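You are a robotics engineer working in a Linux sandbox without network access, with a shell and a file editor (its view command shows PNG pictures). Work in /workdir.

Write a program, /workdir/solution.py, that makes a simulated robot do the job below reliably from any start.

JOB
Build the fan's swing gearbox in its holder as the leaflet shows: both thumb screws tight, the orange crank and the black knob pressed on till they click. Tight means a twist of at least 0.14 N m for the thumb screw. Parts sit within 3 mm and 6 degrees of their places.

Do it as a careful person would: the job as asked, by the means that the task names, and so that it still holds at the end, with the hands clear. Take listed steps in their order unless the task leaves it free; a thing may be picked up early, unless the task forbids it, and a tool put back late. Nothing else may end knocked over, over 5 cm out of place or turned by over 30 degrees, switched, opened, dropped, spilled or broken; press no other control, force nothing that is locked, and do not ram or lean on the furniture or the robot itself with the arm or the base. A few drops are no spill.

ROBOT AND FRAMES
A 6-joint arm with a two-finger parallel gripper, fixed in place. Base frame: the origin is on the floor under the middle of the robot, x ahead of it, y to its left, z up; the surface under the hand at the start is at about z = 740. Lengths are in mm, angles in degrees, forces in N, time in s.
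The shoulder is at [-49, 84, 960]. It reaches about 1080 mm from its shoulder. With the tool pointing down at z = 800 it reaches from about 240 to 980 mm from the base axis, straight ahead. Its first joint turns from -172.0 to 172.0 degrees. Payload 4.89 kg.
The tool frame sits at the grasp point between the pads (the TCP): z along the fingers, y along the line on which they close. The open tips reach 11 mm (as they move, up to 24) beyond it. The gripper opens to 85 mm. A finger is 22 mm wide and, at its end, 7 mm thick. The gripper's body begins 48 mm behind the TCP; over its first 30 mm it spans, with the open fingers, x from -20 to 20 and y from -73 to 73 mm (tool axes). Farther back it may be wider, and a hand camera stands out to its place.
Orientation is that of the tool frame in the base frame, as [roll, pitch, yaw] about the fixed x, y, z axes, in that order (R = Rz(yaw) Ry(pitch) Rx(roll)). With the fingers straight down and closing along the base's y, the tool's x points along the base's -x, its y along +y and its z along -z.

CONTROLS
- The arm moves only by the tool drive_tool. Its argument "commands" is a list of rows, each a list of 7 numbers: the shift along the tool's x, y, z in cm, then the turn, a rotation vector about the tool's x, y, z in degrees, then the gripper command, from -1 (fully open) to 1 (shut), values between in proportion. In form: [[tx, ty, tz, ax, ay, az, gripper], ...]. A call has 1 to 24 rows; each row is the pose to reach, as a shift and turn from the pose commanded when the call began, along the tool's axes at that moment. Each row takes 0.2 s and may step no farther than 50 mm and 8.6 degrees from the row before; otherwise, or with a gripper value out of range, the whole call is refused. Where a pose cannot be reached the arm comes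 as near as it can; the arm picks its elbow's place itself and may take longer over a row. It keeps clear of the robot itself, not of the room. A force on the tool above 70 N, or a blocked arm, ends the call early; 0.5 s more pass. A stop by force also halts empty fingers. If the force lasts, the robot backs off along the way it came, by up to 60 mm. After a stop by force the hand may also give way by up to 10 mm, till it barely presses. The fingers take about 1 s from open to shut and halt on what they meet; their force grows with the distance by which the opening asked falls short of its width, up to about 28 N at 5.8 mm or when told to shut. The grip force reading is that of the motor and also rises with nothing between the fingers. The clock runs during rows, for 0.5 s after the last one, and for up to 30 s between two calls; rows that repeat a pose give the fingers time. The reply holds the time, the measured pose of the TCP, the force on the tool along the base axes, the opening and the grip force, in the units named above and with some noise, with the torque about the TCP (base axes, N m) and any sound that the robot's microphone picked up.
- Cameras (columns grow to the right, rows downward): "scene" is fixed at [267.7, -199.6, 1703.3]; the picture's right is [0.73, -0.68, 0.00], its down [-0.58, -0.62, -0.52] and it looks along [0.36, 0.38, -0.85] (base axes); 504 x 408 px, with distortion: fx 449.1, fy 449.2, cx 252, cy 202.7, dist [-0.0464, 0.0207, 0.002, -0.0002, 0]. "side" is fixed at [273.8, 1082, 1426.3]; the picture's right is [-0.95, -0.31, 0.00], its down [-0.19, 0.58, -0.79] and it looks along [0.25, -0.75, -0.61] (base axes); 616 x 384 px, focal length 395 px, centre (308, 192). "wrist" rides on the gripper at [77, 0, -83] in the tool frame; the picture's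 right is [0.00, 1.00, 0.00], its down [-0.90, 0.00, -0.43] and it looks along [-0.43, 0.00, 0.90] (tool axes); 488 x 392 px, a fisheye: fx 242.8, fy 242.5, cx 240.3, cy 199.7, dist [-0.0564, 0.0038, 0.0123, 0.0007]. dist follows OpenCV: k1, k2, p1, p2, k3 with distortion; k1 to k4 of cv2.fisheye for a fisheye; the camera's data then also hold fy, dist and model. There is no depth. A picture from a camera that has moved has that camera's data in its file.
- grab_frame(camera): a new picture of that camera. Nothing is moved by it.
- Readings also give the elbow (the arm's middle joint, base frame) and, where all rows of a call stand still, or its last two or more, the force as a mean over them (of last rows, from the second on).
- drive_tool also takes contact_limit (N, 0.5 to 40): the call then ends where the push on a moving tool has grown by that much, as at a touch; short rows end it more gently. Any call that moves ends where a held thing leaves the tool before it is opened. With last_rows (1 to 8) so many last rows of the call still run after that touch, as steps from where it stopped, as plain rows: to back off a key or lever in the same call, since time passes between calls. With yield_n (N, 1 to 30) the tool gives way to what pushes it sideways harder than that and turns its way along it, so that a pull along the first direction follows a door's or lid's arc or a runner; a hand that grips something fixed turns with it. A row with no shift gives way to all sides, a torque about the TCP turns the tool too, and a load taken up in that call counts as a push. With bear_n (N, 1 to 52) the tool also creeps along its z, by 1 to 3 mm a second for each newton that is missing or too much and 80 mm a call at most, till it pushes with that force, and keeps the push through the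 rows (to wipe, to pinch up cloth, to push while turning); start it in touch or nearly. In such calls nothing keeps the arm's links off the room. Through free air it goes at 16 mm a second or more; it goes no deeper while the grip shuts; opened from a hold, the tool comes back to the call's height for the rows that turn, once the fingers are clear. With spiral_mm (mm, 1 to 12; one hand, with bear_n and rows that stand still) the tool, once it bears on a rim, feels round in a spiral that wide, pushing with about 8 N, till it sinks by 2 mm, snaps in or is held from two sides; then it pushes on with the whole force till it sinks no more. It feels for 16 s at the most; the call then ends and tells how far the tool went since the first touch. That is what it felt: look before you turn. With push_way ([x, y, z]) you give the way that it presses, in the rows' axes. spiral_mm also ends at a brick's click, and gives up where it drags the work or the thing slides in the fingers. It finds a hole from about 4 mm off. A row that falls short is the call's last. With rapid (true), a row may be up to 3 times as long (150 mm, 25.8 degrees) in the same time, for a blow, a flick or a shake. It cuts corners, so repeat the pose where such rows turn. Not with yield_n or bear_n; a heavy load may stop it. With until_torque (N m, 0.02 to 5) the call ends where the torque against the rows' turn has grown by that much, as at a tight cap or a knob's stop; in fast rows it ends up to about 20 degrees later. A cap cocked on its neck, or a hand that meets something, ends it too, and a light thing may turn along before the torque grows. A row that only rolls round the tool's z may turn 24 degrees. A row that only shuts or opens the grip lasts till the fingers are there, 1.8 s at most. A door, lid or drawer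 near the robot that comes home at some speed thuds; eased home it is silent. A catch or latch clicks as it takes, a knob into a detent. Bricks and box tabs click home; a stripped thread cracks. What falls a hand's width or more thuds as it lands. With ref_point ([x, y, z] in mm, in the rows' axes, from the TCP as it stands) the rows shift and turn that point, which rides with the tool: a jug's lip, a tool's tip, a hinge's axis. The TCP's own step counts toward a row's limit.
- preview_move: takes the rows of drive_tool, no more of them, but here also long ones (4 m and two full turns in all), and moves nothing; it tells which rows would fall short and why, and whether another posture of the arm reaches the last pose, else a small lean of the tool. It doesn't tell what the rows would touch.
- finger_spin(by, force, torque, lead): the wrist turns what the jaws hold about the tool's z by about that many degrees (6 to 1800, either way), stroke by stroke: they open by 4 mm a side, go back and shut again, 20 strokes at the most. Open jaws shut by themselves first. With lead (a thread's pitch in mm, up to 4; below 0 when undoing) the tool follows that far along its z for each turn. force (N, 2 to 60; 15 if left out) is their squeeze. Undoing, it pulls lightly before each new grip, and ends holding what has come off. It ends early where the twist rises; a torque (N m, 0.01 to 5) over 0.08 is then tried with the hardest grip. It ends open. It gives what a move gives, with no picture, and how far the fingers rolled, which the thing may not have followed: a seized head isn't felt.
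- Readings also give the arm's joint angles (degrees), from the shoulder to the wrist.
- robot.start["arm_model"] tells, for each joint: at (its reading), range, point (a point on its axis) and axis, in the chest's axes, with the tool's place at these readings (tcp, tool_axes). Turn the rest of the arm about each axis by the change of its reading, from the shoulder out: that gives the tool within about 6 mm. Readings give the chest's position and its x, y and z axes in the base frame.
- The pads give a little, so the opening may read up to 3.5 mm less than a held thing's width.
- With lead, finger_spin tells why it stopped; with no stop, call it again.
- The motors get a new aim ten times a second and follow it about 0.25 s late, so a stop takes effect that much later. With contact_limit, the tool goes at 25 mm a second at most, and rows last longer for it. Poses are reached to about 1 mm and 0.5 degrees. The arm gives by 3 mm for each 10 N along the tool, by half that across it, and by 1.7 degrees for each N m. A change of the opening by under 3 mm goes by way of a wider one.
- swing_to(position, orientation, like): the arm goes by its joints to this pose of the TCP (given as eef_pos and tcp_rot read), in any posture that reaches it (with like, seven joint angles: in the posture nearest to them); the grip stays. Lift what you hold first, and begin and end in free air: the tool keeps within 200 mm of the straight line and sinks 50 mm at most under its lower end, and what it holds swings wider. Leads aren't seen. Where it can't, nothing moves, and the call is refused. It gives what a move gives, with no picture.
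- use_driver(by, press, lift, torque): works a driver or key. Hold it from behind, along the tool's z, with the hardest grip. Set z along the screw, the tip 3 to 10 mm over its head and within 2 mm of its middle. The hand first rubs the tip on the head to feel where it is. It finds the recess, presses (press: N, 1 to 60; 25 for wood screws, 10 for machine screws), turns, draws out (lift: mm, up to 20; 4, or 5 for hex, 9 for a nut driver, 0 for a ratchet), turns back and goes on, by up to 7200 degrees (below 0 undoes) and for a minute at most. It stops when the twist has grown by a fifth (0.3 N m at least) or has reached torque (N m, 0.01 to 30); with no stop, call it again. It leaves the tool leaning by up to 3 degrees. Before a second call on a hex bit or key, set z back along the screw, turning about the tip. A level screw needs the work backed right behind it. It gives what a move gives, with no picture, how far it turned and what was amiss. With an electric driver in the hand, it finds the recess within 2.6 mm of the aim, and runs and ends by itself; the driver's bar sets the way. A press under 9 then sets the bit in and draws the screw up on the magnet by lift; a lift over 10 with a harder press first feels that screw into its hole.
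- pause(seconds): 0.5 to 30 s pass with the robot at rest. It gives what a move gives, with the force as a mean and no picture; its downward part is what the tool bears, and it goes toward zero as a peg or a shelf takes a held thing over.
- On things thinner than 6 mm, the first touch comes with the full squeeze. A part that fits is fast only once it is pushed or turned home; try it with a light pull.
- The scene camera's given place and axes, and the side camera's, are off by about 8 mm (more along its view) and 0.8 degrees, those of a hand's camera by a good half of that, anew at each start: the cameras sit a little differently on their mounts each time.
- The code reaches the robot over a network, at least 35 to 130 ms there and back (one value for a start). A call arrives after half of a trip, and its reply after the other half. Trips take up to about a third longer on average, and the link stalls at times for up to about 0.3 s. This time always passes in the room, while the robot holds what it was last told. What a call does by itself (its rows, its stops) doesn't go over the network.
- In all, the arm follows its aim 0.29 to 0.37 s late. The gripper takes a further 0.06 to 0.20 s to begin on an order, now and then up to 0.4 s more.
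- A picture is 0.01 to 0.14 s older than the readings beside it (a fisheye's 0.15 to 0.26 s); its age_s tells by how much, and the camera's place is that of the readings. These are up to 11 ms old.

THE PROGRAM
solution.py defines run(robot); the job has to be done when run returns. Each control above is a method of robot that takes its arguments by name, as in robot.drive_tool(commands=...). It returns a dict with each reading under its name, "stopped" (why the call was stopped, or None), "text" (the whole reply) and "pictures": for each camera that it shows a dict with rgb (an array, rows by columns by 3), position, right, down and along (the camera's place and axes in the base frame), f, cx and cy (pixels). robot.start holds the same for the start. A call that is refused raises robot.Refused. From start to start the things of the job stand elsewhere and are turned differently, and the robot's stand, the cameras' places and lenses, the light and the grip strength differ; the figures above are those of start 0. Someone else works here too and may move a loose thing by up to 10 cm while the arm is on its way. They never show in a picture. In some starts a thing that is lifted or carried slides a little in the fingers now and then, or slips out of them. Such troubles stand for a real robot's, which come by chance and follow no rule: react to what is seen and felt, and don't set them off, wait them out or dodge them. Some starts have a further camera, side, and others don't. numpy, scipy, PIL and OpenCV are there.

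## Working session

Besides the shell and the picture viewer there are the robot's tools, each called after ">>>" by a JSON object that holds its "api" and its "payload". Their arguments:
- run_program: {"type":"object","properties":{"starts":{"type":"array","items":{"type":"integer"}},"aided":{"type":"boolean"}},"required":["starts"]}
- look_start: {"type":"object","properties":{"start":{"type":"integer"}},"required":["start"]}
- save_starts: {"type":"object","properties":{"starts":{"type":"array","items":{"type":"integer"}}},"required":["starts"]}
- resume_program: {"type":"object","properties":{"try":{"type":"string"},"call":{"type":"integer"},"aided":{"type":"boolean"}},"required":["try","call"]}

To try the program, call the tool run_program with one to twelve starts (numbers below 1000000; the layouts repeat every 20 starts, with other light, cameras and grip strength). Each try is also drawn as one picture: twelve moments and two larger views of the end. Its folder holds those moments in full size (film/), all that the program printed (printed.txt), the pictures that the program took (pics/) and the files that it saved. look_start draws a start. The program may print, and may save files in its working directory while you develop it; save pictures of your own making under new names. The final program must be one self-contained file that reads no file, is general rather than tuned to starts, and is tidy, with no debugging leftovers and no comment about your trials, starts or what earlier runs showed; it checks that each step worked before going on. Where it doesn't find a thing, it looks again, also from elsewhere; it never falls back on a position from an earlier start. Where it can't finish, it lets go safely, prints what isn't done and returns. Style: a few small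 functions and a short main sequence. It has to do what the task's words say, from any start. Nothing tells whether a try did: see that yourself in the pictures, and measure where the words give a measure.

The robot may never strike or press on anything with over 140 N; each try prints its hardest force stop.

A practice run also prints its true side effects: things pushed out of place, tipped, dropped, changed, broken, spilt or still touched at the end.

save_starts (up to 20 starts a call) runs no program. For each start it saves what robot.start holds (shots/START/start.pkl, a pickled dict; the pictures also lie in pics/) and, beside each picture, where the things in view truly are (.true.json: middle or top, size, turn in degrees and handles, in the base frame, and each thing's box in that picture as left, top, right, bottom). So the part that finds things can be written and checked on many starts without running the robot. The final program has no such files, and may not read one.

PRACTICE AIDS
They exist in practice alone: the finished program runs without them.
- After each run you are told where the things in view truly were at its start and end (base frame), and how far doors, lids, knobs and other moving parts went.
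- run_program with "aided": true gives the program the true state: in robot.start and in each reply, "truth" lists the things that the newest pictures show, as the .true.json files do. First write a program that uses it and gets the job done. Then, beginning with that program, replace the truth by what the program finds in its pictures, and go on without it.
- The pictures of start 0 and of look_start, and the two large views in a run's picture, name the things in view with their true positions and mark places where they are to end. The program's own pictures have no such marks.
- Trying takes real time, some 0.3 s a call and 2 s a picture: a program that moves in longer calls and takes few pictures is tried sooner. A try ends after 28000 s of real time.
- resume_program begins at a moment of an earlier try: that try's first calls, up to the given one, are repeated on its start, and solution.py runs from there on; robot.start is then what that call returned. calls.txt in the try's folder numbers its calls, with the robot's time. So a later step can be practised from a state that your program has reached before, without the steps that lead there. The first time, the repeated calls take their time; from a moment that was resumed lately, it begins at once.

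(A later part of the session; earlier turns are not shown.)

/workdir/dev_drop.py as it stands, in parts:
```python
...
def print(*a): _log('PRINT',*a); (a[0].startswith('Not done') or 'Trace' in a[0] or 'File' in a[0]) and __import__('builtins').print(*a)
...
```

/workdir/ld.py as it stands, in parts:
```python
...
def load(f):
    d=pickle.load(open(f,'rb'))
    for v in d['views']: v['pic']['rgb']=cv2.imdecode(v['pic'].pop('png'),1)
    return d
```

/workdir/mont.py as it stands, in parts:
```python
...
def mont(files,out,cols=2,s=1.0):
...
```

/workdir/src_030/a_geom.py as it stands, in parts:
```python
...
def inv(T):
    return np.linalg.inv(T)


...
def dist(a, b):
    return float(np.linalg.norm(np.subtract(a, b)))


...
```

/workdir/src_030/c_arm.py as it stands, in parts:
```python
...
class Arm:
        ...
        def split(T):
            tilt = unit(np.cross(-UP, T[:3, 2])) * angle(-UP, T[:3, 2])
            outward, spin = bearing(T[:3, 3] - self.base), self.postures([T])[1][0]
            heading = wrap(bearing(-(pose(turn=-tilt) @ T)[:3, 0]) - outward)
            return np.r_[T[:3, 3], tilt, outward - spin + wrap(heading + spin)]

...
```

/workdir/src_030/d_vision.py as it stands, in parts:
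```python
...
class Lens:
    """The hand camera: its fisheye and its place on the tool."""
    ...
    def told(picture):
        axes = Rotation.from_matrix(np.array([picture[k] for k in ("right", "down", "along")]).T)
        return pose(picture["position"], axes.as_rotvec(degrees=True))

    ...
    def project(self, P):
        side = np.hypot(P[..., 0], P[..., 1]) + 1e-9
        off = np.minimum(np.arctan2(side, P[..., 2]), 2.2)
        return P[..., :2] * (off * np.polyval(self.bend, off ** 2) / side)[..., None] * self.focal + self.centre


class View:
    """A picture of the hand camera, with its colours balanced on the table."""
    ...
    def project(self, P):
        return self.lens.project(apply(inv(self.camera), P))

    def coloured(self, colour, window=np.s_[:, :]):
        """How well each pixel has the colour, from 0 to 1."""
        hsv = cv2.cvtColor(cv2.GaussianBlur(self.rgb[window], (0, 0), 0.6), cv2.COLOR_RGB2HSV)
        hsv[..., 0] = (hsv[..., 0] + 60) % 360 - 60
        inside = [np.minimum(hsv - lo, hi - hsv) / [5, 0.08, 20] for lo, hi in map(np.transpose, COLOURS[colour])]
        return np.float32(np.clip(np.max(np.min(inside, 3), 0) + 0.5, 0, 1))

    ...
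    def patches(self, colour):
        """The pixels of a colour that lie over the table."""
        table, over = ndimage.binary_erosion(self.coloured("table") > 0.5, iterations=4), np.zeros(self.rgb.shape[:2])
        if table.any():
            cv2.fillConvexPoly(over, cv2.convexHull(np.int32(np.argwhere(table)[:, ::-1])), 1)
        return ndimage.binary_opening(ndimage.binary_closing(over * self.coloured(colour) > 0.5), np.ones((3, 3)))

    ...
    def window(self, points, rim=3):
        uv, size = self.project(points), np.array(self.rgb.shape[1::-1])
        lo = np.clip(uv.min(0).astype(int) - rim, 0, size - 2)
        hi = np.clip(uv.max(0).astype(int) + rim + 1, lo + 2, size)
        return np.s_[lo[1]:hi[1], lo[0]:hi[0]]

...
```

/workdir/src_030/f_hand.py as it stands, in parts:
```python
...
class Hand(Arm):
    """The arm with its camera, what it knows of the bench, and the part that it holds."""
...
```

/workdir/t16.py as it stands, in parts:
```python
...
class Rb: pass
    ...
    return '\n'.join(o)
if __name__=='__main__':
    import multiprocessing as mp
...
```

```bash
cd /workdir && sed -n 880,1180p solution.py
```

```text
        self.failed_grasps = []

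    def call(self, name, **arguments):
        """As the arm does, and check that a held part is still there."""
        stopped = super().call(name, **arguments)
        if self.held:
            self.held.pose = self.tool @ self.grip
            if self.gap < self.width - 4.5 or "left the tool" in stopped:
                self.held, self.aim = None, self.tool
                self.fingers(self.width + 10)
                raise Trouble("it slipped out of the fingers")
        return stopped

    def look(self):
        return View(self.lens, self.robot.grab_frame(camera="wrist")["pictures"]["wrist"], self.tool[:3, 3], self.gap)

    def room(self, poses, balls, skip, enough):
        """At each tool pose: the room toward the things, the room over the table, and the reach to spare."""
        spare, _, wrist = self.postures(poses)
        placed = balls[:, :3] @ poses[:, :3, :3].transpose(0, 2, 1) + poses[:, None, :3, 3]
        centres, radii = np.hstack([placed, wrist[..., :3]]), np.r_[balls[:, 3], wrist[0, :, 3]]
        height = (centres[..., 2] - radii).min(1) - self.bench.table
        return self.bench.room(centres, radii, [skip], enough).min(1), height, spare

    def raised(self, poses):
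        """The poses, each lifted till the hand and what it holds are well clear of everything."""
        gaps = np.linspace(self.gap, self.opening, 1 if self.held else 2 + int(abs(self.gap - self.opening) / 30))
        poses, balls = np.array(poses), np.vstack([hand_balls(round(gap)) for gap in gaps])
        if self.held:
            balls = np.vstack([balls, np.pad(apply(self.grip, self.held.kind.solid.points[::5]), [(0, 0), (0, 1)])])
        low = np.arange(len(poses))
        while len(low):
            room, height, _ = self.room(poses[low], balls, self.held, 17.0)
            lack = np.maximum(16 - room, 34 - height)
            low = low[lack > 0]
            poses[low, 2, 3] += lack[lack > 0] + 2
        return poses

    def route(self, stops, step):
        """Rows that lead up, over everything through the stops, and down to the last; None if out of reach."""
        fine = [T for a, b in zip([self.aim] + stops, stops) for T in self.line(a, b, step / 3, 2.5)]
        path = self.raised([self.aim] + fine)
        z, row = ndimage.maximum_filter1d(path[:, 2, 3], 5), np.arange(len(path))
        z = np.minimum(np.maximum.accumulate(z), np.maximum.accumulate(z[::-1])[::-1])
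        path[:, 2, 3] = (z - 7 * abs(row - row[:, None])).max(1)
        if self.postures(path)[0].min() <= -6:
            return None
        rows = self.line(self.aim, path[0], step / 2) + [path[1], *path[3:-2:3], *path[max(len(path) - 3, 1):]]
        return rows + self.line(path[-1], stops[-1], 18) + [stops[-1]] * 2

    def travel(self, goal):
        """Go to a pose over the things, straight or else by way of the middle of the arm's reach."""
        step, outward = 27 if self.held else 42, bearing(goal[:3, 3] - self.base)
        detour = hand_down(apply(yawed(self.base * [1, 1, 0], outward), (550, 0, self.bench.table + 60)), outward)
        rows = self.route([goal], step) or self.route([detour, goal], step)
        if not rows or not self.drive(rows):
            raise Trouble("the way is not free")

    def feasible(self, T):
        """A pose near T that is in reach and clear of the things."""
        return self.raised([self.within_reach(self.raised([T])[0])])[0]

    def look_from(self, T):
        self.travel(self.feasible(T))
        return self.look()

    def look_at(self, place, heading=None, asides=(0,)):
        """Looks from straight above, or from so far to the camera's side, with the hand turned as there is room."""
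        def over(heading):
            return [hand_down(place, heading) @ pose((-self.lens.mount[0, 3], aside, -45)) for aside in asides]

        if heading is None:
            outward = bearing(place - self.base)
            heading = outward + min(steps(135, 45), key=lambda turn: abs(turn) / 6 + max(
                dist(T, self.feasible(T)) for T in over(outward + turn)))
        return [self.look_from(T) for T in over(heading)]

    def let_go(self, opening=0):
        self.held = None
        self.fingers(self.opening or max(opening, self.gap + 6))
        self.move(backed(self.aim, 20), 8)


# ---------------------------------------------------------------- choosing a grasp

@functools.lru_cache(None)
def holds(kind):
    """Ways to hold a part: (cost, the tool's pose in the part's frame, width). A firm, centred hold costs little."""
    flips, found = [0] if kind.lathed and kind is not WORM else [0, 180], []
    for (frame, width, patch), flip, pitch in itertools.product(kind.pinches, flips, range(0, 360, 15)):
        axes = pose(turn=(0, 0, flip)) @ pose(turn=(0, pitch, 0))
        P, weight = apply(inv(axes), patch), apply(inv(frame @ axes), kind.solid.middle)
        for x in P[:, 0].mean() + steps(np.ptp(P[:, 0]) / 2 + 8, 4):
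            strip = P[abs(P[:, 0] - x) < 10.5]
            for depth in (2.5, 3.5, 4.5, 5.5, 7, 9, 12, 16, 22):
                tip = strip[:, 2].min() - 0.25 + depth
                touched, G = strip[strip[:, 2] < tip], frame @ axes @ pose((x, 0, tip - tip_depth(width)))
                spread, centre = np.linalg.norm(touched.std(0)), touched[:, 0].mean()
                if spread > 0.7 and tip < strip[:, 2].max() + 5:
                    levers = 0.12 * abs(centre - x) + 0.1 * abs(centre - weight[0]) + 0.03 * abs(weight[1])
                    found.append((3 / spread + 4 / depth + levers, G, width))
    return found


def alike(kind, T, step=15):
    """All the poses that place a part just as T does."""
    spins = range(0, 360, step) if kind.lathed else [0]
    return [T @ twin @ yawed((0, 0, 0), spin) for twin in kind.twins for spin in spins]


def free_spot(hand, thing):
    """A place on the table with room round it, in easy reach and not far from the thing."""
    spots = apply(hand.holder, grid(steps(400, 20), np.arange(-280, 40, 20), [PLATE.lo[2]]))
    room = np.minimum(hand.bench.room(spots, 0, [thing], 120.0), thing.kind.solid.radius + 50)
    awkward = np.maximum(abs(np.linalg.norm((spots - hand.base)[:, :2], axis=1) - 600) - 100, 0)
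    return spots[np.argmax(room - 0.3 * awkward - 0.05 * np.linalg.norm(spots - thing.middle, axis=1))]


def destinations(hand, thing, target):
    """Where a part may be let go: poses, costs, heights over the resting place, and whether that is the target.

    Failing the target, it is set down on the table, turned as nearly as can be the way that it has to go in.
    """
    kind, spot, found = thing.kind, free_spot(hand, thing), []
    places = [] if target is None else [(T, 0, True) for T in alike(kind, target)]
    for rest in kind.rests:
        T = at_rest(kind, rest @ pose(-kind.solid.middle), 0)
        cost = 10 + min(angle((rest @ twin)[2, :3], kind.seats[0][2, :3]) for twin in kind.twins) / 6
        places += [(yawed(spot, yaw) @ S, cost, False) for S in alike(kind, T, 180) for yaw in range(0, 360, 30)]
    for (T, cost, final), drop in itertools.product(places, (0, 1, 2.5, 5, 8, 11, 14, 18, 24, 32)):
        if drop <= (kind.entry - 2.5 if final else 14):
            found.append((shifted(T, drop * UP), cost + (drop > 0) * 2 + drop * (0.15 if final else 0.5), drop, final))
    return [np.array(column) for column in zip(*found)]


def lean_cost(z_parts):
    """The cost of a tool that leans, from the upward parts of its z axes."""
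    lean = np.degrees(np.arccos(np.clip(-z_parts, -1, 1)))
    return np.where(lean < 72, lean / 20 + (lean / 35) ** 2, np.inf)


def room_on_part(kind, hold, balls, shifts):
    """The room between a part and the hand round it, for each of some shifts of the tool along its own axes."""
    return (kind.solid.distance(apply(hold, balls[:, :3] + shifts[:, None])) - balls[:, 3]).min(1)


def cheapest(hand, thing, places, hold, costs, gaps, bound):
    """The place of the part that costs least with this hold, once the hand's way to it is counted: (cost, index)."""
    tools = places @ hold
    spare, spin, _ = hand.postures(tools)
    costs = np.where(spare > 0, costs + lean_cost(tools[:, 2, 2]) + (spin / 200) ** 2, np.inf)
    for failed in hand.failed_grasps:
        costs += 6 * np.exp(-(((tools - failed) * [2, 2, 2, 0.1]) ** 2).sum((1, 2)))
    balls, order, best = np.vstack([hand_balls(gaps[0])[::2], hand_balls(gaps[1])]), np.argsort(costs), (bound, None)
    for some in np.array_split(order, 1 + len(order) // 40):
        total = costs[some]
        for way in (0, 5, 11, 19, 30, 60):
            some, total = some[total < best[0]], total[total < best[0]]
            if len(some):
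                poses = backed(tools[some], way)
                room, height, spare = hand.room(poses, balls, thing, 12.0)
                own = room_on_part(thing.kind, hold, hand_balls(gaps[1]), (inv(tools[some]) @ poses)[:, :3, 3])
                free = (room > 0.5) & (height > 0.7) & (spare > 0) & ((own > 0) | (way == 0))
                total = np.maximum(total, costs[some] + np.where(free, 3 / np.maximum(room, 0.5) - 0.25, np.inf))
        if len(some) and total.min() < best[0]:
            best = total.min(), some[total.argmin()]
    return best


def choose_grasp(hand, thing, target):
    """How to take a part so that it can be put down as wanted: its pose, the tool's pose on it, and the width."""
    def at_least(G):
        return lean_cost(lies[:, 2] @ G[:, 2]).min() + (lean_cost(ends[:, 2] @ G[:, 2]) + end_costs).min()

    kind, best, choice = thing.kind, 60.0, None
    lies = np.array(alike(kind, tidy(kind, thing.pose)))
    ends, end_costs, _, _ = destinations(hand, thing, target)
    ranked = [(cost + at_least(G), cost, G, width) for cost, G, width in holds(kind)
              if (lies[:, 2] @ G[:, 2]).min() < -0.3]
    for least, cost, G, width in sorted(ranked, key=lambda r: r[0]):
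        if least + 0.3 > best:
            break
        if room_on_part(kind, G, hand_balls(width + 6), np.zeros((1, 3))) < 0.9:
            continue
        taking, lie = cheapest(hand, thing, lies, G, cost, (width, width + 10), best)
        if lie is not None:
            total, end = cheapest(hand, thing, ends, G, taking + end_costs, (width, width + 6), best)
            if end is not None:
                best, choice = total, (lies[lie], G, width)
    if choice is None:
        raise Trouble("the fingers can't get at it")
    return choice


# ---------------------------------------------------------------- looking round

# Places to look from, in the holder's frame.
AROUND = [(x, -90, 160) for x in (-330, -110, 110, 300)] + [(x, 130, 160) for x in (300, 110, -110, -330)]
CLOSE_BY = [(-50, 20, 100), (50, 20, 100), (50, 140, 100), (-50, 140, 100)]
FAR_OUT = ([(-470, y, 190) for y in (150, -80)] + [(x, -280, 190) for x in (-360, -120, 120, 360)]
           + [(470, y, 190) for y in (-80, 150)])
# Looks at the holder itself: the hand's turn, its lean and its height.
ON_HOLDER = [(0, 0, 150), (-130, 0, 90), (-80, 25, 85), (0, 25, 85), (80, 25, 85), (120, 0, 90)]


def look_from_high(hand, place, heading, lean=0.0):
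    """A look from a height at which the hand clears everything on the table."""
    hand.move(hand.within_reach(hand_down((*place[:2], hand.bench.table + 300), heading, lean)), rest=2)
    return hand.look()


def find_holder(hand):
    """Sweep round the robot till the holder is seen. Gives its rough pose."""
    bench, first = hand.bench, bearing(hand.tool[:3, 3] - hand.base)
    look_from_high(hand, hand.tool[:3, 3], first)
    for heading in first + np.array([0, 30, -30, 60, -60, 90, -90]):
        view = look_from_high(hand, apply(yawed(hand.base, heading), (560, 0, 0)), heading)
        rough = Bench().discover(HOLDER, [view], HOLDER.rests)
        if rough:
            view = look_from_high(hand, rough.middle, heading)
            holder = Bench().discover(HOLDER, [view], HOLDER.rests)
            if holder and dist(holder.middle, rough.middle) < 30:
                return turned_by_mark(LABEL, holder.pose, bench.sights([view], holder.middle, 120), (0, 180), 6)[1]
    raise Trouble("the holder is not to be seen")


def survey_views(hand, places):
    return [hand.look_from(hand_down(place, bearing(hand.holder[:3, 1]))) for place in apply(hand.holder, places)]


def note_fixtures(hand, views):
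    """Begin the map of the bench anew, with the table, the holder and the leaflet."""
    bench = hand.bench
    bench.things, bench.table = [Thing(HOLDER, hand.holder), Thing(LABEL, hand.holder)], hand.holder[2, 3] + PLATE.lo[2]
    bench.discover_leaflet(hand.holder, views)


def survey(hand):
    """Find the holder, calibrate the camera on it, and note where everything lies."""
    bench, hand.holder = hand.bench, find_holder(hand)
    outward, ahead = bearing(hand.holder[:3, 3] - hand.base), bearing(hand.holder[:3, 1])
    high = [look_from_high(hand, apply(hand.holder, (x, 60, 0)), ahead, 15) for x in (150, -150)]
    note_fixtures(hand, high)
    wide = survey_views(hand, AROUND)
    close = [hand.look_from(hand_down(hand.holder[:3, 3], outward + turn, lean) @ pose((-40, 0, -height)))
             for turn, lean, height in ON_HOLDER]
    hand.holder = calibrate(hand.lens, high + wide, close, hand.holder)
    note_fixtures(hand, wide)
    for kind in RESTS + sorted(PARTS, key=lambda k: -np.prod(k.solid.hi - k.solid.lo)):
        for _ in kind.seats or [None]:
            bench.discover(kind, wide, kind.rests[:1])
    for kind in PARTS:
        for _ in kind.seats[len(bench.loose(kind)):]:
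            bench.discover(kind, wide, kind.rests)
    return True


def seek(hand, kind):
    """Look all over the table for a part."""
    for places in (AROUND, CLOSE_BY, FAR_OUT):
        views = survey_views(hand, places)
        thing = hand.bench.discover(kind, views, kind.rests) or hand.bench.discover(kind, views, kind.leanings)
        if thing:
            return thing
    raise Trouble("it is not to be found")


def locate(hand, kind, thing=None):
    """Measure a loose part from close above, and seek it if it is not where it was. Gives it with the views."""
    bench = hand.bench
    for _ in range(5):
        thing = thing or next(iter(bench.loose(kind)), None) or seek(hand, kind)
        place = thing.middle
        views = hand.look_at(place, asides=(-40, 40))
        likeness = bench.follow(thing, views, 5)
        bench.things.remove(thing)
        turns = kind.rests if likeness > LIKELY else kind.leanings
        better = bench.discover(kind, views, turns, max(likeness + 0.05, LIKELY))
        thing = better or (bench.add(kind, thing.pose) if likeness > LIKELY else None)
        if thing and dist(thing.middle, place) < 25:
            return thing, views
    raise Trouble("it can't be made out")


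def measure_works(hand, views):
    """Measure the case, which has play in the holder and takes the seated parts along."""
    bench = hand.bench
    for case in bench.seated(CASE):
        others = [t for t in bench.things if t not in (case, hand.held)]
        held = [Thing(hand.held.kind, view.tool @ hand.grip) for view in views]
        sights = [Sight(view, case.middle, CASE.solid.radius + 8, others + [part]) for view, part in zip(views, held)]
        case.pose = refine(CASE, case.pose, sights, [1, 1, FIXED, FIXED, FIXED, 1])[1]
        for thing in others:
            if thing.seat is not None:
                thing.pose = case.pose @ thing.seat


def measure_grip(hand, view):
    """Measure how the part sits between the pads."""
    thing, T = hand.held, view.tool @ hand.grip
    sights = [Sight(view, thing.middle, thing.kind.solid.radius + 15, [])]
```

```bash
cd /workdir && sed -n 1180,1470p solution.py
```

```text
    sights = [Sight(view, thing.middle, thing.kind.solid.radius + 15, [])]
    hand.grip = inv(view.tool) @ refine(thing.kind, T, sights, [0.3, 0.1, 0.01, 0.05, 0.1, 0.5], view.tool, reach=1)[1]


def measure_slide(hand, views):
    """Compare the held part with its picture as it was taken, and note it if it has slid or turned between the pads."""
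    kind, first = hand.held.kind, hand.as_taken
    sight = Sight(first, apply(first.tool @ hand.grip, kind.solid.middle), kind.solid.radius + 15, [])
    P, uv, normals, far = sight.edges(kind.solid, first.tool @ hand.grip)
    shown, pads = sight.depth[sight.index(uv)] > far, np.array([0, 0, tip_depth(hand.width) - 4])
    turns = [(0, swing, 0) for swing in steps(18, 3)] + [(0, 0, roll) for roll in steps(20, 1) if kind is COVER]
    grips = [hand.grip] + [pose(pads - way * first.tool[2, :3], turn) @ pose(-pads) @ hand.grip
                           for way in np.arange(0, 12.1, 0.5) for turn in turns]
    pixels = first.project(np.array([apply(first.tool @ grip, P[shown]) for grip in grips]))
    then, *now = [view.slopes_across(pixels, normals[shown]) for view in [first] + views]
    likeness = (np.mean(now, 0) * then[0]).sum((1, 2)) / (then[0] ** 2).sum()
    if likeness.max() > max(LIKELY, likeness[0] + 0.25):
        hand.grip = grips[likeness.argmax()]


# ---------------------------------------------------------------- moving a part

# Where to try again round a seat, on a spiral.
PECKS = [np.zeros(3)] + [apply(yawed((0, 0, 0), 137.5 * n), (0.7 * n ** 0.5, 0, 0)) for n in range(1, 12)]


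def target_of(hand, seat):
    """A seat's pose in the base frame."""
    if seat is None:
        return None
    return next((case.pose for case in hand.bench.seated(CASE)), hand.holder) @ seat


def keep_way_round(hand, worm):
    """Both ends of the worm look alike; tell its pose so that it goes in without being turned end for end."""
    if angle(worm.pose[:3, 2], target_of(hand, WORM.seats[0])[:3, 2]) > 90:
        worm.pose = worm.pose @ pose(WORM.solid.hi[2] * UP, INVERTED)


def approach(hand, thing, views, seat):
    """Hover over a part and take a last look at it. Gives the grasp with which it can go to its seat, and the width."""
    for _ in range(3):
        thing.pose, hold, width = choose_grasp(hand, thing, target_of(hand, seat))
        hand.opening, before = min(width + 10, 85), Thing(thing.kind, thing.pose)
        hand.travel(hand.raised([backed(thing.pose @ hold, 30)])[0])
        views = views[-2:] + [hand.look()]
        if hand.bench.follow(thing, views, 3) < FAINT or seen_in_place(hand, thing, views[-1]) < 2 * GONE:
            break
        thing.pose = min(alike(thing.kind, thing.pose, 1), key=lambda T: dist(T[:3, :3], before.pose[:3, :3]))
        if dist(thing.middle, before.middle) < 3 and dist(turn_of(thing.pose @ inv(before.pose)), 0) < 8:
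            return thing.pose @ hold, width
    raise Trouble("it is not where it was seen")


def take(hand, thing, views, seat):
    """Grip a part, and check by the opening that it is between the fingers."""
    if thing.kind is WORM:
        keep_way_round(hand, thing)
    grasp, width = approach(hand, thing, views, seat)
    hand.move(backed(grasp, 30), 12)
    if hand.move(grasp, 5, 1, contact_limit=4) or dist(hand.tool[:3, 3], grasp[:3, 3]) < 1.5:
        hand.fingers(0)
    if not -4 < hand.gap - width < 2.5:
        hand.failed_grasps.append(grasp)
        hand.let_go(width + 10)
        raise Trouble("the fingers didn't close on it")
    grip = inv(hand.tool) @ thing.pose
    grip[1, 3] = (inv(grasp) @ thing.pose)[1, 3]
    hand.held, hand.grip, hand.width, hand.as_taken = thing, grip, width, hand.look()


def choose_end(hand, seat):
    """Where to let the held part go: its pose there, its height over its rest, and whether that is the seat."""
    ends, costs, drops, final = destinations(hand, hand.held, target_of(hand, seat))
    tools = ends @ inv(hand.grip)
    costs = costs + 0.3 * np.linalg.norm((tools - hand.aim)[:, :3, :3], axis=(1, 2))
    end = cheapest(hand, hand.held, ends, inv(hand.grip), costs, (hand.width, hand.width + 6), np.inf)[1]
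    if end is None:
        raise Trouble("there is no way to put it down")
    return shifted(ends[end], -drops[end] * UP), drops[end], final[end]


def clicked_on(hand, thing):
    return thing.kind in PRESSED and "snap" in hand.heard


def wriggle(hand):
    """Twist the held part to and fro under a light push, so that a chamfer can lead it in."""
    kind, middle = hand.held.kind, hand.held.middle
    twist = 8 if kind.lathed and kind is not WORM else 1.5
    hand.drive([yawed(middle - min(n / 2, 2) * UP, twist * np.sin(n * np.pi / 4)) @ pose(-middle) @ hand.aim
                for n in range(1, 13)], contact_limit=12)


def lower(hand, end, drop):
    """Lower the held part into its seat by feel, trying round about wherever it is held up."""
    def sink():
        hand.rise(goal[2, 3] + (drop or -4) - hand.aim[2, 3], 1.5, contact_limit=3)
        return hand.tool[2, 3] - goal[2, 3]

    goal, centre, tries = end @ inv(hand.grip), np.zeros(3), 0
    height = lowest = hand.held.kind.entry
    hand.move(shifted(goal, (hand.aim[2, 3] - goal[2, 3]) * UP), 8)
    while tries < len(PECKS):
        aside, down = centre + PECKS[tries], drop + min(1.5 + 0.5 * tries, 3.3)
        hand.move(shifted(goal, aside + (height + 3) * UP), 5, 1, contact_limit=5)
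        height = sink()
        if height > down:
            wriggle(hand)
            height = sink()
        if height <= down or clicked_on(hand, hand.held):
            return height > drop - 3.3
        if height < lowest - 2:
            centre, lowest, tries = aside, height, 0
        tries += 1
        hand.rise(3.5)
    return False


def press_till_click(hand):
    """Push the held part on, harder step by step. True if it has clicked."""
    for _ in range(4):
        if not clicked_on(hand, hand.held):
            hand.rise(-1.5, 0.5)
    return clicked_on(hand, hand.held)


def set_down(hand):
    """Lay the held part on a free spot of the table."""
    thing, (end, drop, _) = hand.held, choose_end(hand, None)
    goal = shifted(end, (drop or -2) * UP) @ inv(hand.grip)
    hand.travel(hand.raised([goal])[0])
    hand.move(goal, 3, contact_limit=2.5)
    hand.let_go()
    thing.pose = end


def put(hand, seat):
    """Put the held part into its seat. False if it can't get there as it is held."""
    thing, (end, drop, final) = hand.held, choose_end(hand, seat)
    if not final:
        return False
    over = shifted(end, thing.kind.entry * UP)
    views = hand.look_at(over[:3, 3], bearing(-(over @ inv(hand.grip))[:3, 0]))
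    hand.travel(hand.raised([over @ inv(hand.grip)])[0])
    views.append(hand.look())
    measure_slide(hand, views)
    measure_grip(hand, views[-1])
    measure_works(hand, views)
    end, drop, final = choose_end(hand, seat)
    hand.heard = ""
    if not final or not lower(hand, end, drop):
        raise Trouble("it doesn't go in")
    if thing.kind in PRESSED and not press_till_click(hand):
        print(f"The {thing.kind.name} is pressed down in its place, but no click was heard.")
    hand.let_go()
    thing.pose, thing.seat = end, seat
    return True


def sight_of(hand, thing, view):
    return Sight(view, thing.middle, thing.kind.solid.radius + 18, [t for t in hand.bench.things if t is not thing])


def seen_in_place(hand, thing, view, lift=0):
    """The likeness of a thing where it is thought to be, or so much higher."""
    sights, doubt = [sight_of(hand, thing, view)], [0.4, 0.4, 0.05, 0.5, 0.5, 0.5]
    return refine(thing.kind, shifted(thing.pose, lift * UP), sights, doubt, reach=1.5)[0]


def skew_of(hand, thing, view):
    """By how much an upright thing is turned from the way it is thought to lie."""
    sights, doubt = [sight_of(hand, thing, view)], [1, 1, FIXED, FIXED, FIXED, 3]
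    T = likeliest(refine(thing.kind, thing.pose @ yawed((0, 0, 0), yaw), sights, doubt) for yaw in steps(12, 3))[1]
    return angle(T[:3, 0], thing.pose[:3, 0])


def is_seated(hand, thing):
    """Look whether a part is there in its seat, right down and square; in doubt, look again from above."""
    def shown(view):
        down, *higher = [seen_in_place(hand, thing, view, lift) for lift in (0, 4.5, 7, 10)]
        square = thing.kind is not COVER or skew_of(hand, thing, view) < 1.5
        return square and down > max(GONE if blends_in else FAINT, max(higher) - 0.2)

    blends_in = thing.kind.colour == CASE.colour or thing.kind is SADDLE
    return shown(hand.look_from(hand.aim)) or all(map(shown, hand.look_at(thing.middle, asides=(-45, 45))))


def in_the_way(hand, kind, seat):
    """A loose part that lies where this one has to go."""
    points = np.vstack([apply(shifted(target_of(hand, seat), lift * UP), kind.solid.points) for lift in (0, 10, 20)])
    return next((t for other in PARTS for t in hand.bench.loose(other)
                 if other is not kind and other.solid.distance(apply(inv(t.pose), points)).min() < 4), None)


def install(hand, kind, seat):
    """Try once to bring a part to its seat, or else to clear the seat. True if the part sits there."""
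    if hand.held:
        set_down(hand)
    blocker = in_the_way(hand, kind, seat)
    thing, views = locate(hand, blocker.kind if blocker else kind, blocker)
    take(hand, thing, views, None if blocker else seat)
    if not blocker and put(hand, seat) and not clicked_on(hand, thing) and not is_seated(hand, thing):
        thing.seat = None
        raise Trouble("it doesn't sit in its place")
    return thing.seat is not None


# ---------------------------------------------------------------- the screws

LEAD, THREAD = 0.7, 4.5  # how far a thumb screw sinks in one turn, and in all
TWIST = 0.2  # N m; the job asks for 0.14 at least


def run_down(hand, screw):
    """Turn a thumb screw in long strokes till it bears."""
    def rolled(spin, sunk):
        return shifted(level, -sunk * UP) @ yawed((0, 0, 0), spin)

    level = hand_down(apply(screw.pose, (0, 0, 19.5 + tip_depth(21.5))), bearing(screw.middle - hand.base))
    level, sunk = level @ yawed((0, 0, 0), -hand.postures([level])[1][0]), 0.0
    hand.opening = 30
    hand.travel(hand.raised([rolled(-150, 0)])[0])
    if not hand.move(rolled(-150, 0), 5, contact_limit=4):
        raise Trouble("the fingers met something")
    for _ in range(12):
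        hand.fingers(17.5)
        stroke = [rolled(spin, sunk + (spin + 150) / 360 * LEAD) for spin in range(-135, 151, 15)]
        free = hand.drive(stroke, until_torque=0.08)
        sunk = min(sunk + 300 / 360 * LEAD, THREAD - 0.3)
        hand.fingers(30)
        back = np.linspace(hand.postures([hand.aim])[1][0], -150 if free else 0, 15)
        hand.drive([hand.aim @ yawed((0, 0, 0), spin - back[0]) for spin in back[1:]] + [rolled(back[-1], sunk)])
        if not free:
            break


def tighten(hand, screw, seat):
    """True once the full twist has come up twice running and the head is seen down in its seat."""
    run_down(hand, screw)
    tight = []
    while len(tight) < 8 and tight[-2:] != [True, True]:
        stopped = hand.call("finger_spin", by=200, force=60, torque=TWIST, lead=LEAD)
        tight.append("rose to the torque" in stopped)
    hand.aim, screw.seat, screw.pose = hand.tool, seat, target_of(hand, seat)
    return all(tight[-2:]) and is_seated(hand, screw)


# ---------------------------------------------------------------- the job

def persist(task, tries, step, *arguments):
    """Repeat a step till it has worked. A fit that has nothing to go by counts as a failed try."""
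    for _ in range(tries):
        try:
            if step(*arguments):
                return
        except (Trouble, ValueError, cv2.error) as trouble:
            print(f"Trying to {task}: {trouble}.")
    raise Trouble(f"could not {task}")


def assemble(hand):
    """Fit the parts in the leaflet's order; the screws are tightened as soon as both stand in their holes."""
    for kind in PARTS:
        for seat in kind.seats:
            persist(f"fit the {kind.name}", 12, install, hand, kind, seat)
        for screw in hand.bench.seated(kind) if kind is SCREW else []:
            persist("tighten a thumb screw", 2, tighten, hand, screw, shifted(screw.seat, -THREAD * UP))


def withdraw(hand):
    """Put down what is still held, and lift the hand clear."""
    if hand.held:
        set_down(hand)
    hand.travel(hand.feasible(shifted(hand.aim, 100 * UP)))
    return True


def run(robot):
    hand = Hand(robot)
    try:
        persist("find the holder and the parts", 2, survey, hand)
        assemble(hand)
    except Trouble as trouble:
        missing = [kind.name for kind in PARTS if len(hand.bench.seated(kind)) < len(kind.seats)]
        print(f"Not done: {trouble}. Parts still to be fitted: {', '.join(missing) or 'none'}.")
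    try:
        persist("take the hand away", 3, withdraw, hand)
    except Trouble as trouble:
        print(f"Not done: {trouble}.")
```

>>> {"api": "save_starts", "payload": {"starts": [237]}}

```text
shots/237: start.pkl, pics/000_scene.true.json, pics/000_wrist.true.json, pics/000_side.true.json
```

```bash
cd /workdir && ls runs/030_start237 && cat > t36.py <<'EOF'
from t16 import *
import json
r=Rb(); r.start=pickle.load(open('shots/237/start.pkl','rb')); h=Hand(r); m0=h.lens.mount.copy()
F=sorted(glob.glob('runs/030_start237/pics/*_wrist.png'),key=lambda f:int(f.split('/')[-1].split('_')[0]))
def view(k,gap):
    p=json.load(open(F[k][:-3]+'json')); p['rgb']=cv2.imread(F[k])[...,::-1].copy()
    return View(h.lens,p,(Lens.told(p)@inv(m0))[:3,3],gap)
if __name__=='__main__':
    T=json.load(open('shots/237/pics/000_scene.true.json'))
    T=T if isinstance(T,list) else T.get('things',T)
    for t in T: print(t['name'],t.get('centre'),t.get('yaw'),t.get('tilt'))
    c=np.array([477,-10,743.]); ims=[]
    for k in range(len(F)):
        v=view(k,85); uv=v.project(c)
        d=dist(v.eye,c)
        if 10<uv[0]<478 and 10<uv[1]<382 and d<330 and (k<20 or k>85) and len(ims)<18:
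            w=v.window([c],22); hsv=cv2.cvtColor(cv2.GaussianBlur(v.rgb[w],(0,0),.6),cv2.COLOR_RGB2HSV); hsv[...,0]=(hsv[...,0]+60)%360-60
            red=(abs(hsv[...,0])<30)&(hsv[...,1]>.25)
            print(k,uv.round(),round(d),'n',red.sum(),'hsv',np.median(hsv[red],0) if red.any() else None,'raw',np.median(v.raw[w][red],0) if red.any() else None,'gain',(v.rgb[200,240]/np.maximum(v.raw[200,240],1)),'scarlet',(v.coloured('scarlet',w)>.5).sum(), v.patches('scarlet')[w].sum())
            im=cv2.resize(v.raw[w][...,::-1],(150,150),interpolation=cv2.INTER_CUBIC); cv2.putText(im,str(k),(2,12),0,.45,(0,0,0),1); ims.append(im)
    mont(ims,'v/a.png',6)
EOF
python t36.py
```

```text
calls.txt
film
film.png
pics
printed.txt
solution.py
gear case [841.0, 220.0, 759.0] -86.0 0
brass bush [880.0, 379.0, 746.0] -39.0 0
brass bush [666.0, 669.0, 746.0] 98.0 0
worm saddle [428.0, 471.0, 750.0] -144.0 0
worm saddle [654.0, 486.0, 750.0] -38.0 0
large gear [682.0, -92.0, 767.0] 164.0 0
clutch spindle [800.0, -20.0, 780.0] -90.0 0
worm wheel [549.0, 237.0, 743.0] -74.0 0
clutch collar [477.0, -10.0, 743.0] 26.0 0
gear sleeve [734.0, 90.0, 747.0] 177.0 0
worm shaft [760.0, 541.0, 756.0] -90.0 15
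gearbox cover [657.0, 379.0, 746.0] 162.0 0
thumb screw [855.0, 125.0, 755.0] 44.0 0
thumb screw [868.0, -93.0, 755.0] 73.0 0
pull knob [545.0, 90.0, 751.0] 60.0 0
swing crank [640.0, 175.0, 749.0] -58.0 0
8 [150.  41.] 276 n 168 hsv [  3.33   0.35 139.16] raw [249.5 166.  153.5] gain [0.58 0.6  0.62] scarlet 5 0
9 [329.  42.] 274 n 201 hsv [  2.74   0.53 134.95] raw [237. 120. 108.] gain [0.59 0.6  0.63] scarlet 18 0
92 [146.  42.] 276 n 165 hsv [  3.42   0.35 138.53] raw [251. 167. 155.] gain [0.57 0.59 0.61] scarlet 5 0
93 [325.  40.] 274 n 200 hsv [  2.59   0.53 134.24] raw [235. 117. 105.] gain [0.59 0.6  0.63] scarlet 9 0
106 [173. 192.] 319 n 134 hsv [  3.39   0.53 124.85] raw [233.5 120.  107. ] gain [0.54 0.55 0.58] scarlet 3 0
112 [147.  42.] 277 n 171 hsv [  3.27   0.38 144.57] raw [249. 159. 147.] gain [0.61 0.62 0.65] scarlet 7 0
113 [329.  43.] 275 n 196 hsv [  2.55   0.52 133.43] raw [237. 120. 109.] gain [0.58 0.6  0.62] scarlet 11 0
126 [172. 194.] 321 n 143 hsv [  2.74   0.61 146.82] raw [231.  99.  88.] gain [0.66 0.67 0.7 ] scarlet 79 86
130 [312.  92.] 137 n 774 hsv [  3.1    0.53 141.58] raw [254. 122. 110.] gain [0.56 0.58 0.6 ] scarlet 30 0
131 [168.  90.] 135 n 765 hsv [  2.94   0.5  153.61] raw [254. 125. 113.] gain [0.61 0.64 0.67] scarlet 384 405
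132 [242. 210.] 157 n 599 hsv [  3.43   0.64 121.07] raw [243.  96.  83.] gain [0.51 0.53 0.55] scarlet 73 14
133 [242. 241.] 131 n 840 hsv [ 2.77  0.66 52.83] raw [87.5 34.  29.5] gain [0.61 0.63 0.66] scarlet 181 191
149 [37. 31.] 308 n 167 hsv [-2.36  0.61  0.34] raw [0. 0. 0.] gain [0.58 0.6  0.63] scarlet 0 0
150 [41. 28.] 310 n 82 hsv [-4.76  0.64  0.25] raw [0. 0. 0.] gain [0.57 0.59 0.62] scarlet 0 0
162 [ 92. 122.] 176 n 0 hsv None raw None gain [0.64 0.66 0.69] scarlet 0 0
163 [ 65. 135.] 153 n 0 hsv None raw None gain [0.58 0.61 0.64] scarlet 0 0
166 [223. 341.] 276 n 0 hsv None raw None gain [0.61 0.64 0.67] scarlet 0 0
167 [155. 334.] 294 n 0 hsv None raw None gain [0.59 0.61 0.64] scarlet 0 0
```

View /workdir/v/a.png

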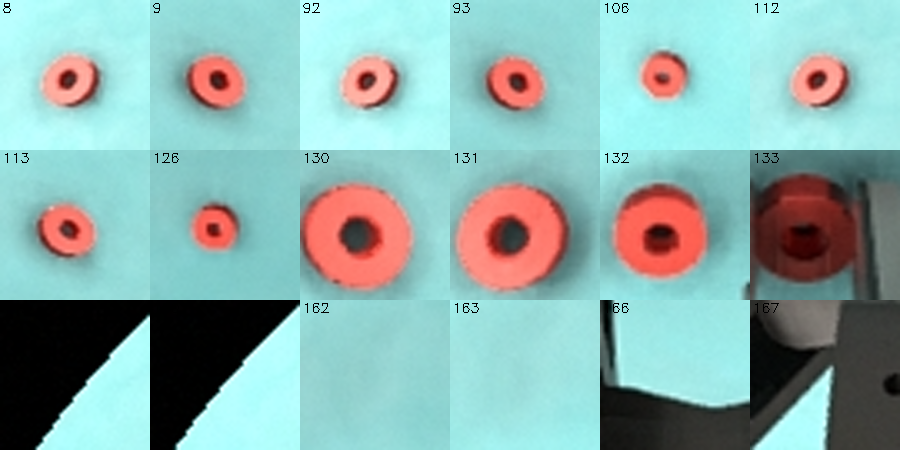

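>>> {"api": "save_starts", "payload": {"starts": [1000,1001,1002,1003,1004,1005,1006,1007,1008,1009,1010,1011,1012,1013,1014,1015,1016,1017,1018,1019]}}

```text
shots/1000: start.pkl, pics/000_scene.true.json, pics/000_wrist.true.json, pics/000_side.true.json
shots/1001: start.pkl, pics/000_scene.true.json, pics/000_wrist.true.json, pics/000_side.true.json
shots/1002: start.pkl, pics/000_scene.true.json, pics/000_wrist.true.json, pics/000_side.true.json
shots/1003: start.pkl, pics/000_scene.true.json, pics/000_wrist.true.json, pics/000_side.true.json
shots/1004: start.pkl, pics/000_scene.true.json, pics/000_wrist.true.json, pics/000_side.true.json
shots/1005: start.pkl, pics/000_scene.true.json, pics/000_wrist.true.json, pics/000_side.true.json
shots/1006: start.pkl, pics/000_scene.true.json, pics/000_wrist.true.json, pics/000_side.true.json
shots/1007: start.pkl, pics/000_scene.true.json, pics/000_wrist.true.json, pics/000_side.true.json
shots/1008: start.pkl, pics/000_scene.true.json, pics/000_wrist.true.json, pics/000_side.true.json
shots/1009: start.pkl, pics/000_scene.true.json, pics/000_wrist.true.json, pics/000_side.true.json
shots/1010: start.pkl, pics/000_scene.true.json, pics/000_wrist.true.json, pics/000_side.true.json
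shots/1011: start.pkl, pics/000_scene.true.json, pics/000_wrist.true.json, pics/000_side.true.json
shots/1012: start.pkl, pics/000_scene.true.json, pics/000_wrist.true.json, pics/000_side.true.json
shots/1013: start.pkl, pics/000_scene.true.json, pics/000_wrist.true.json, pics/000_side.true.json
shots/1014: start.pkl, pics/000_scene.true.json, pics/000_wrist.true.json, pics/000_side.true.json
shots/1015: start.pkl, pics/000_scene.true.json, pics/000_wrist.true.json, pics/000_side.true.json
shots/1016: start.pkl, pics/000_scene.true.json, pics/000_wrist.true.json, pics/000_side.true.json
shots/1017: start.pkl, pics/000_scene.true.json, pics/000_wrist.true.json, pics/000_side.true.json
shots/1018: start.pkl, pics/000_scene.true.json, pics/000_wrist.true.json, pics/000_side.true.json
shots/1019: start.pkl, pics/000_scene.true.json, pics/000_wrist.true.json, pics/000_side.true.json
```

>>> {"api": "save_starts", "payload": {"starts": [1020,1021,1022,1023,1024,1025,1026,1027,1028,1029,1030,1031,1032,1033,1034,1035,1036,1037,1038,1039]}}

```text
shots/1020: start.pkl, pics/000_scene.true.json, pics/000_wrist.true.json, pics/000_side.true.json
shots/1021: start.pkl, pics/000_scene.true.json, pics/000_wrist.true.json, pics/000_side.true.json
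shots/1022: start.pkl, pics/000_scene.true.json, pics/000_wrist.true.json, pics/000_side.true.json
shots/1023: start.pkl, pics/000_scene.true.json, pics/000_wrist.true.json, pics/000_side.true.json
shots/1024: start.pkl, pics/000_scene.true.json, pics/000_wrist.true.json, pics/000_side.true.json
shots/1025: start.pkl, pics/000_scene.true.json, pics/000_wrist.true.json, pics/000_side.true.json
shots/1026: start.pkl, pics/000_scene.true.json, pics/000_wrist.true.json, pics/000_side.true.json
shots/1027: start.pkl, pics/000_scene.true.json, pics/000_wrist.true.json, pics/000_side.true.json
shots/1028: start.pkl, pics/000_scene.true.json, pics/000_wrist.true.json, pics/000_side.true.json
shots/1029: start.pkl, pics/000_scene.true.json, pics/000_wrist.true.json, pics/000_side.true.json
shots/1030: start.pkl, pics/000_scene.true.json, pics/000_wrist.true.json, pics/000_side.true.json
shots/1031: start.pkl, pics/000_scene.true.json, pics/000_wrist.true.json, pics/000_side.true.json
shots/1032: start.pkl, pics/000_scene.true.json, pics/000_wrist.true.json, pics/000_side.true.json
shots/1033: start.pkl, pics/000_scene.true.json, pics/000_wrist.true.json, pics/000_side.true.json
shots/1034: start.pkl, pics/000_scene.true.json, pics/000_wrist.true.json, pics/000_side.true.json
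shots/1035: start.pkl, pics/000_scene.true.json, pics/000_wrist.true.json, pics/000_side.true.json
shots/1036: start.pkl, pics/000_scene.true.json, pics/000_wrist.true.json, pics/000_side.true.json
shots/1037: start.pkl, pics/000_scene.true.json, pics/000_wrist.true.json, pics/000_side.true.json
shots/1038: start.pkl, pics/000_scene.true.json, pics/000_wrist.true.json, pics/000_side.true.json
shots/1039: start.pkl, pics/000_scene.true.json, pics/000_wrist.true.json, pics/000_side.true.json
```

>>> {"api": "save_starts", "payload": {"starts": [1040,1041,1042,1043,1044,1045,1046,1047,1048,1049,1050,1051,1052,1053,1054,1055,1056,1057,1058,1059]}}

```text
shots/1040: start.pkl, pics/000_scene.true.json, pics/000_wrist.true.json, pics/000_side.true.json
shots/1041: start.pkl, pics/000_scene.true.json, pics/000_wrist.true.json, pics/000_side.true.json
shots/1042: start.pkl, pics/000_scene.true.json, pics/000_wrist.true.json, pics/000_side.true.json
shots/1043: start.pkl, pics/000_scene.true.json, pics/000_wrist.true.json, pics/000_side.true.json
shots/1044: start.pkl, pics/000_scene.true.json, pics/000_wrist.true.json, pics/000_side.true.json
shots/1045: start.pkl, pics/000_scene.true.json, pics/000_wrist.true.json, pics/000_side.true.json
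shots/1046: start.pkl, pics/000_scene.true.json, pics/000_wrist.true.json, pics/000_side.true.json
shots/1047: start.pkl, pics/000_scene.true.json, pics/000_wrist.true.json, pics/000_side.true.json
shots/1048: start.pkl, pics/000_scene.true.json, pics/000_wrist.true.json, pics/000_side.true.json
shots/1049: start.pkl, pics/000_scene.true.json, pics/000_wrist.true.json, pics/000_side.true.json
shots/1050: start.pkl, pics/000_scene.true.json, pics/000_wrist.true.json, pics/000_side.true.json
shots/1051: start.pkl, pics/000_scene.true.json, pics/000_wrist.true.json, pics/000_side.true.json
shots/1052: start.pkl, pics/000_scene.true.json, pics/000_wrist.true.json, pics/000_side.true.json
shots/1053: start.pkl, pics/000_scene.true.json, pics/000_wrist.true.json, pics/000_side.true.json
shots/1054: start.pkl, pics/000_scene.true.json, pics/000_wrist.true.json, pics/000_side.true.json
shots/1055: start.pkl, pics/000_scene.true.json, pics/000_wrist.true.json, pics/000_side.true.json
shots/1056: start.pkl, pics/000_scene.true.json, pics/000_wrist.true.json, pics/000_side.true.json
shots/1057: start.pkl, pics/000_scene.true.json, pics/000_wrist.true.json, pics/000_side.true.json
shots/1058: start.pkl, pics/000_scene.true.json, pics/000_wrist.true.json, pics/000_side.true.json
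shots/1059: start.pkl, pics/000_scene.true.json, pics/000_wrist.true.json, pics/000_side.true.json
```

>>> {"api": "save_starts", "payload": {"starts": [1060,1061,1062,1063,1064,1065,1066,1067,1068,1069,1070,1071,1072,1073,1074,1075,1076,1077,1078,1079]}}

```text
shots/1060: start.pkl, pics/000_scene.true.json, pics/000_wrist.true.json, pics/000_side.true.json
shots/1061: start.pkl, pics/000_scene.true.json, pics/000_wrist.true.json, pics/000_side.true.json
shots/1062: start.pkl, pics/000_scene.true.json, pics/000_wrist.true.json, pics/000_side.true.json
shots/1063: start.pkl, pics/000_scene.true.json, pics/000_wrist.true.json, pics/000_side.true.json
shots/1064: start.pkl, pics/000_scene.true.json, pics/000_wrist.true.json, pics/000_side.true.json
shots/1065: start.pkl, pics/000_scene.true.json, pics/000_wrist.true.json, pics/000_side.true.json
shots/1066: start.pkl, pics/000_scene.true.json, pics/000_wrist.true.json, pics/000_side.true.json
shots/1067: start.pkl, pics/000_scene.true.json, pics/000_wrist.true.json, pics/000_side.true.json
shots/1068: start.pkl, pics/000_scene.true.json, pics/000_wrist.true.json, pics/000_side.true.json
shots/1069: start.pkl, pics/000_scene.true.json, pics/000_wrist.true.json, pics/000_side.true.json
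shots/1070: start.pkl, pics/000_scene.true.json, pics/000_wrist.true.json, pics/000_side.true.json
shots/1071: start.pkl, pics/000_scene.true.json, pics/000_wrist.true.json, pics/000_side.true.json
shots/1072: start.pkl, pics/000_scene.true.json, pics/000_wrist.true.json, pics/000_side.true.json
shots/1073: start.pkl, pics/000_scene.true.json, pics/000_wrist.true.json, pics/000_side.true.json
shots/1074: start.pkl, pics/000_scene.true.json, pics/000_wrist.true.json, pics/000_side.true.json
shots/1075: start.pkl, pics/000_scene.true.json, pics/000_wrist.true.json, pics/000_side.true.json
shots/1076: start.pkl, pics/000_scene.true.json, pics/000_wrist.true.json, pics/000_side.true.json
shots/1077: start.pkl, pics/000_scene.true.json, pics/000_wrist.true.json, pics/000_side.true.json
shots/1078: start.pkl, pics/000_scene.true.json, pics/000_wrist.true.json, pics/000_side.true.json
shots/1079: start.pkl, pics/000_scene.true.json, pics/000_wrist.true.json, pics/000_side.true.json
```

>>> {"api": "save_starts", "payload": {"starts": [1080,1081,1082,1083,1084,1085,1086,1087,1088,1089,1090,1091,1092,1093,1094,1095,1096,1097,1098,1099]}}

```text
shots/1080: start.pkl, pics/000_scene.true.json, pics/000_wrist.true.json, pics/000_side.true.json
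shots/1081: start.pkl, pics/000_scene.true.json, pics/000_wrist.true.json, pics/000_side.true.json
shots/1082: start.pkl, pics/000_scene.true.json, pics/000_wrist.true.json, pics/000_side.true.json
shots/1083: start.pkl, pics/000_scene.true.json, pics/000_wrist.true.json, pics/000_side.true.json
shots/1084: start.pkl, pics/000_scene.true.json, pics/000_wrist.true.json, pics/000_side.true.json
shots/1085: start.pkl, pics/000_scene.true.json, pics/000_wrist.true.json, pics/000_side.true.json
shots/1086: start.pkl, pics/000_scene.true.json, pics/000_wrist.true.json, pics/000_side.true.json
shots/1087: start.pkl, pics/000_scene.true.json, pics/000_wrist.true.json, pics/000_side.true.json
shots/1088: start.pkl, pics/000_scene.true.json, pics/000_wrist.true.json, pics/000_side.true.json
shots/1089: start.pkl, pics/000_scene.true.json, pics/000_wrist.true.json, pics/000_side.true.json
shots/1090: start.pkl, pics/000_scene.true.json, pics/000_wrist.true.json, pics/000_side.true.json
shots/1091: start.pkl, pics/000_scene.true.json, pics/000_wrist.true.json, pics/000_side.true.json
shots/1092: start.pkl, pics/000_scene.true.json, pics/000_wrist.true.json, pics/000_side.true.json
shots/1093: start.pkl, pics/000_scene.true.json, pics/000_wrist.true.json, pics/000_side.true.json
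shots/1094: start.pkl, pics/000_scene.true.json, pics/000_wrist.true.json, pics/000_side.true.json
shots/1095: start.pkl, pics/000_scene.true.json, pics/000_wrist.true.json, pics/000_side.true.json
shots/1096: start.pkl, pics/000_scene.true.json, pics/000_wrist.true.json, pics/000_side.true.json
shots/1097: start.pkl, pics/000_scene.true.json, pics/000_wrist.true.json, pics/000_side.true.json
shots/1098: start.pkl, pics/000_scene.true.json, pics/000_wrist.true.json, pics/000_side.true.json
shots/1099: start.pkl, pics/000_scene.true.json, pics/000_wrist.true.json, pics/000_side.true.json
```

```bash
cd /workdir && head -c 900 shots/237/pics/000_wrist.true.json; df -h . | tail -1; nproc
```

```text
{"time_s": 0.0, "things": [{"name": "gear case", "centre": [841.0, 220.0, 759.0], "size": [116.0, 62.0, 38.0], "yaw": -86.0, "tilt": 0, "foot_top_z": [740.0, 778.0], "box": [378, 255, 419, 288]}, {"name": "brass bush", "centre": [880.0, 379.0, 746.0], "size": [12.0, 11.0, 12.0], "yaw": -39.0, "tilt": 0, "foot_top_z": [740.0, 752.0]}, {"name": "brass bush", "centre": [666.0, 669.0, 746.0], "size": [12.0, 11.0, 12.0], "yaw": 98.0, "tilt": 0, "foot_top_z": [740.0, 752.0], "box": [494, 206, 498, 211]}, {"name": "worm saddle", "centre": [428.0, 471.0, 750.0], "size": [17.0, 8.0, 20.0], "yaw": -144.0, "tilt": 0, "foot_top_z": [740.0, 760.0], "box": [488, 125, 496, 136]}, {"name": "worm saddle", "centre": [654.0, 486.0, 750.0], "size": [17.0, 8.0, 20.0], "yaw": -38.0, "tilt": 0, "foot_top_z": [740.0, 760.0], "box": [471, 202, 478, 211]}, {"name": "large gear", "centre": [682.0, -92.0, 767.0], "/dev/vda        252G  9.4G   72G  12% /
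2
```

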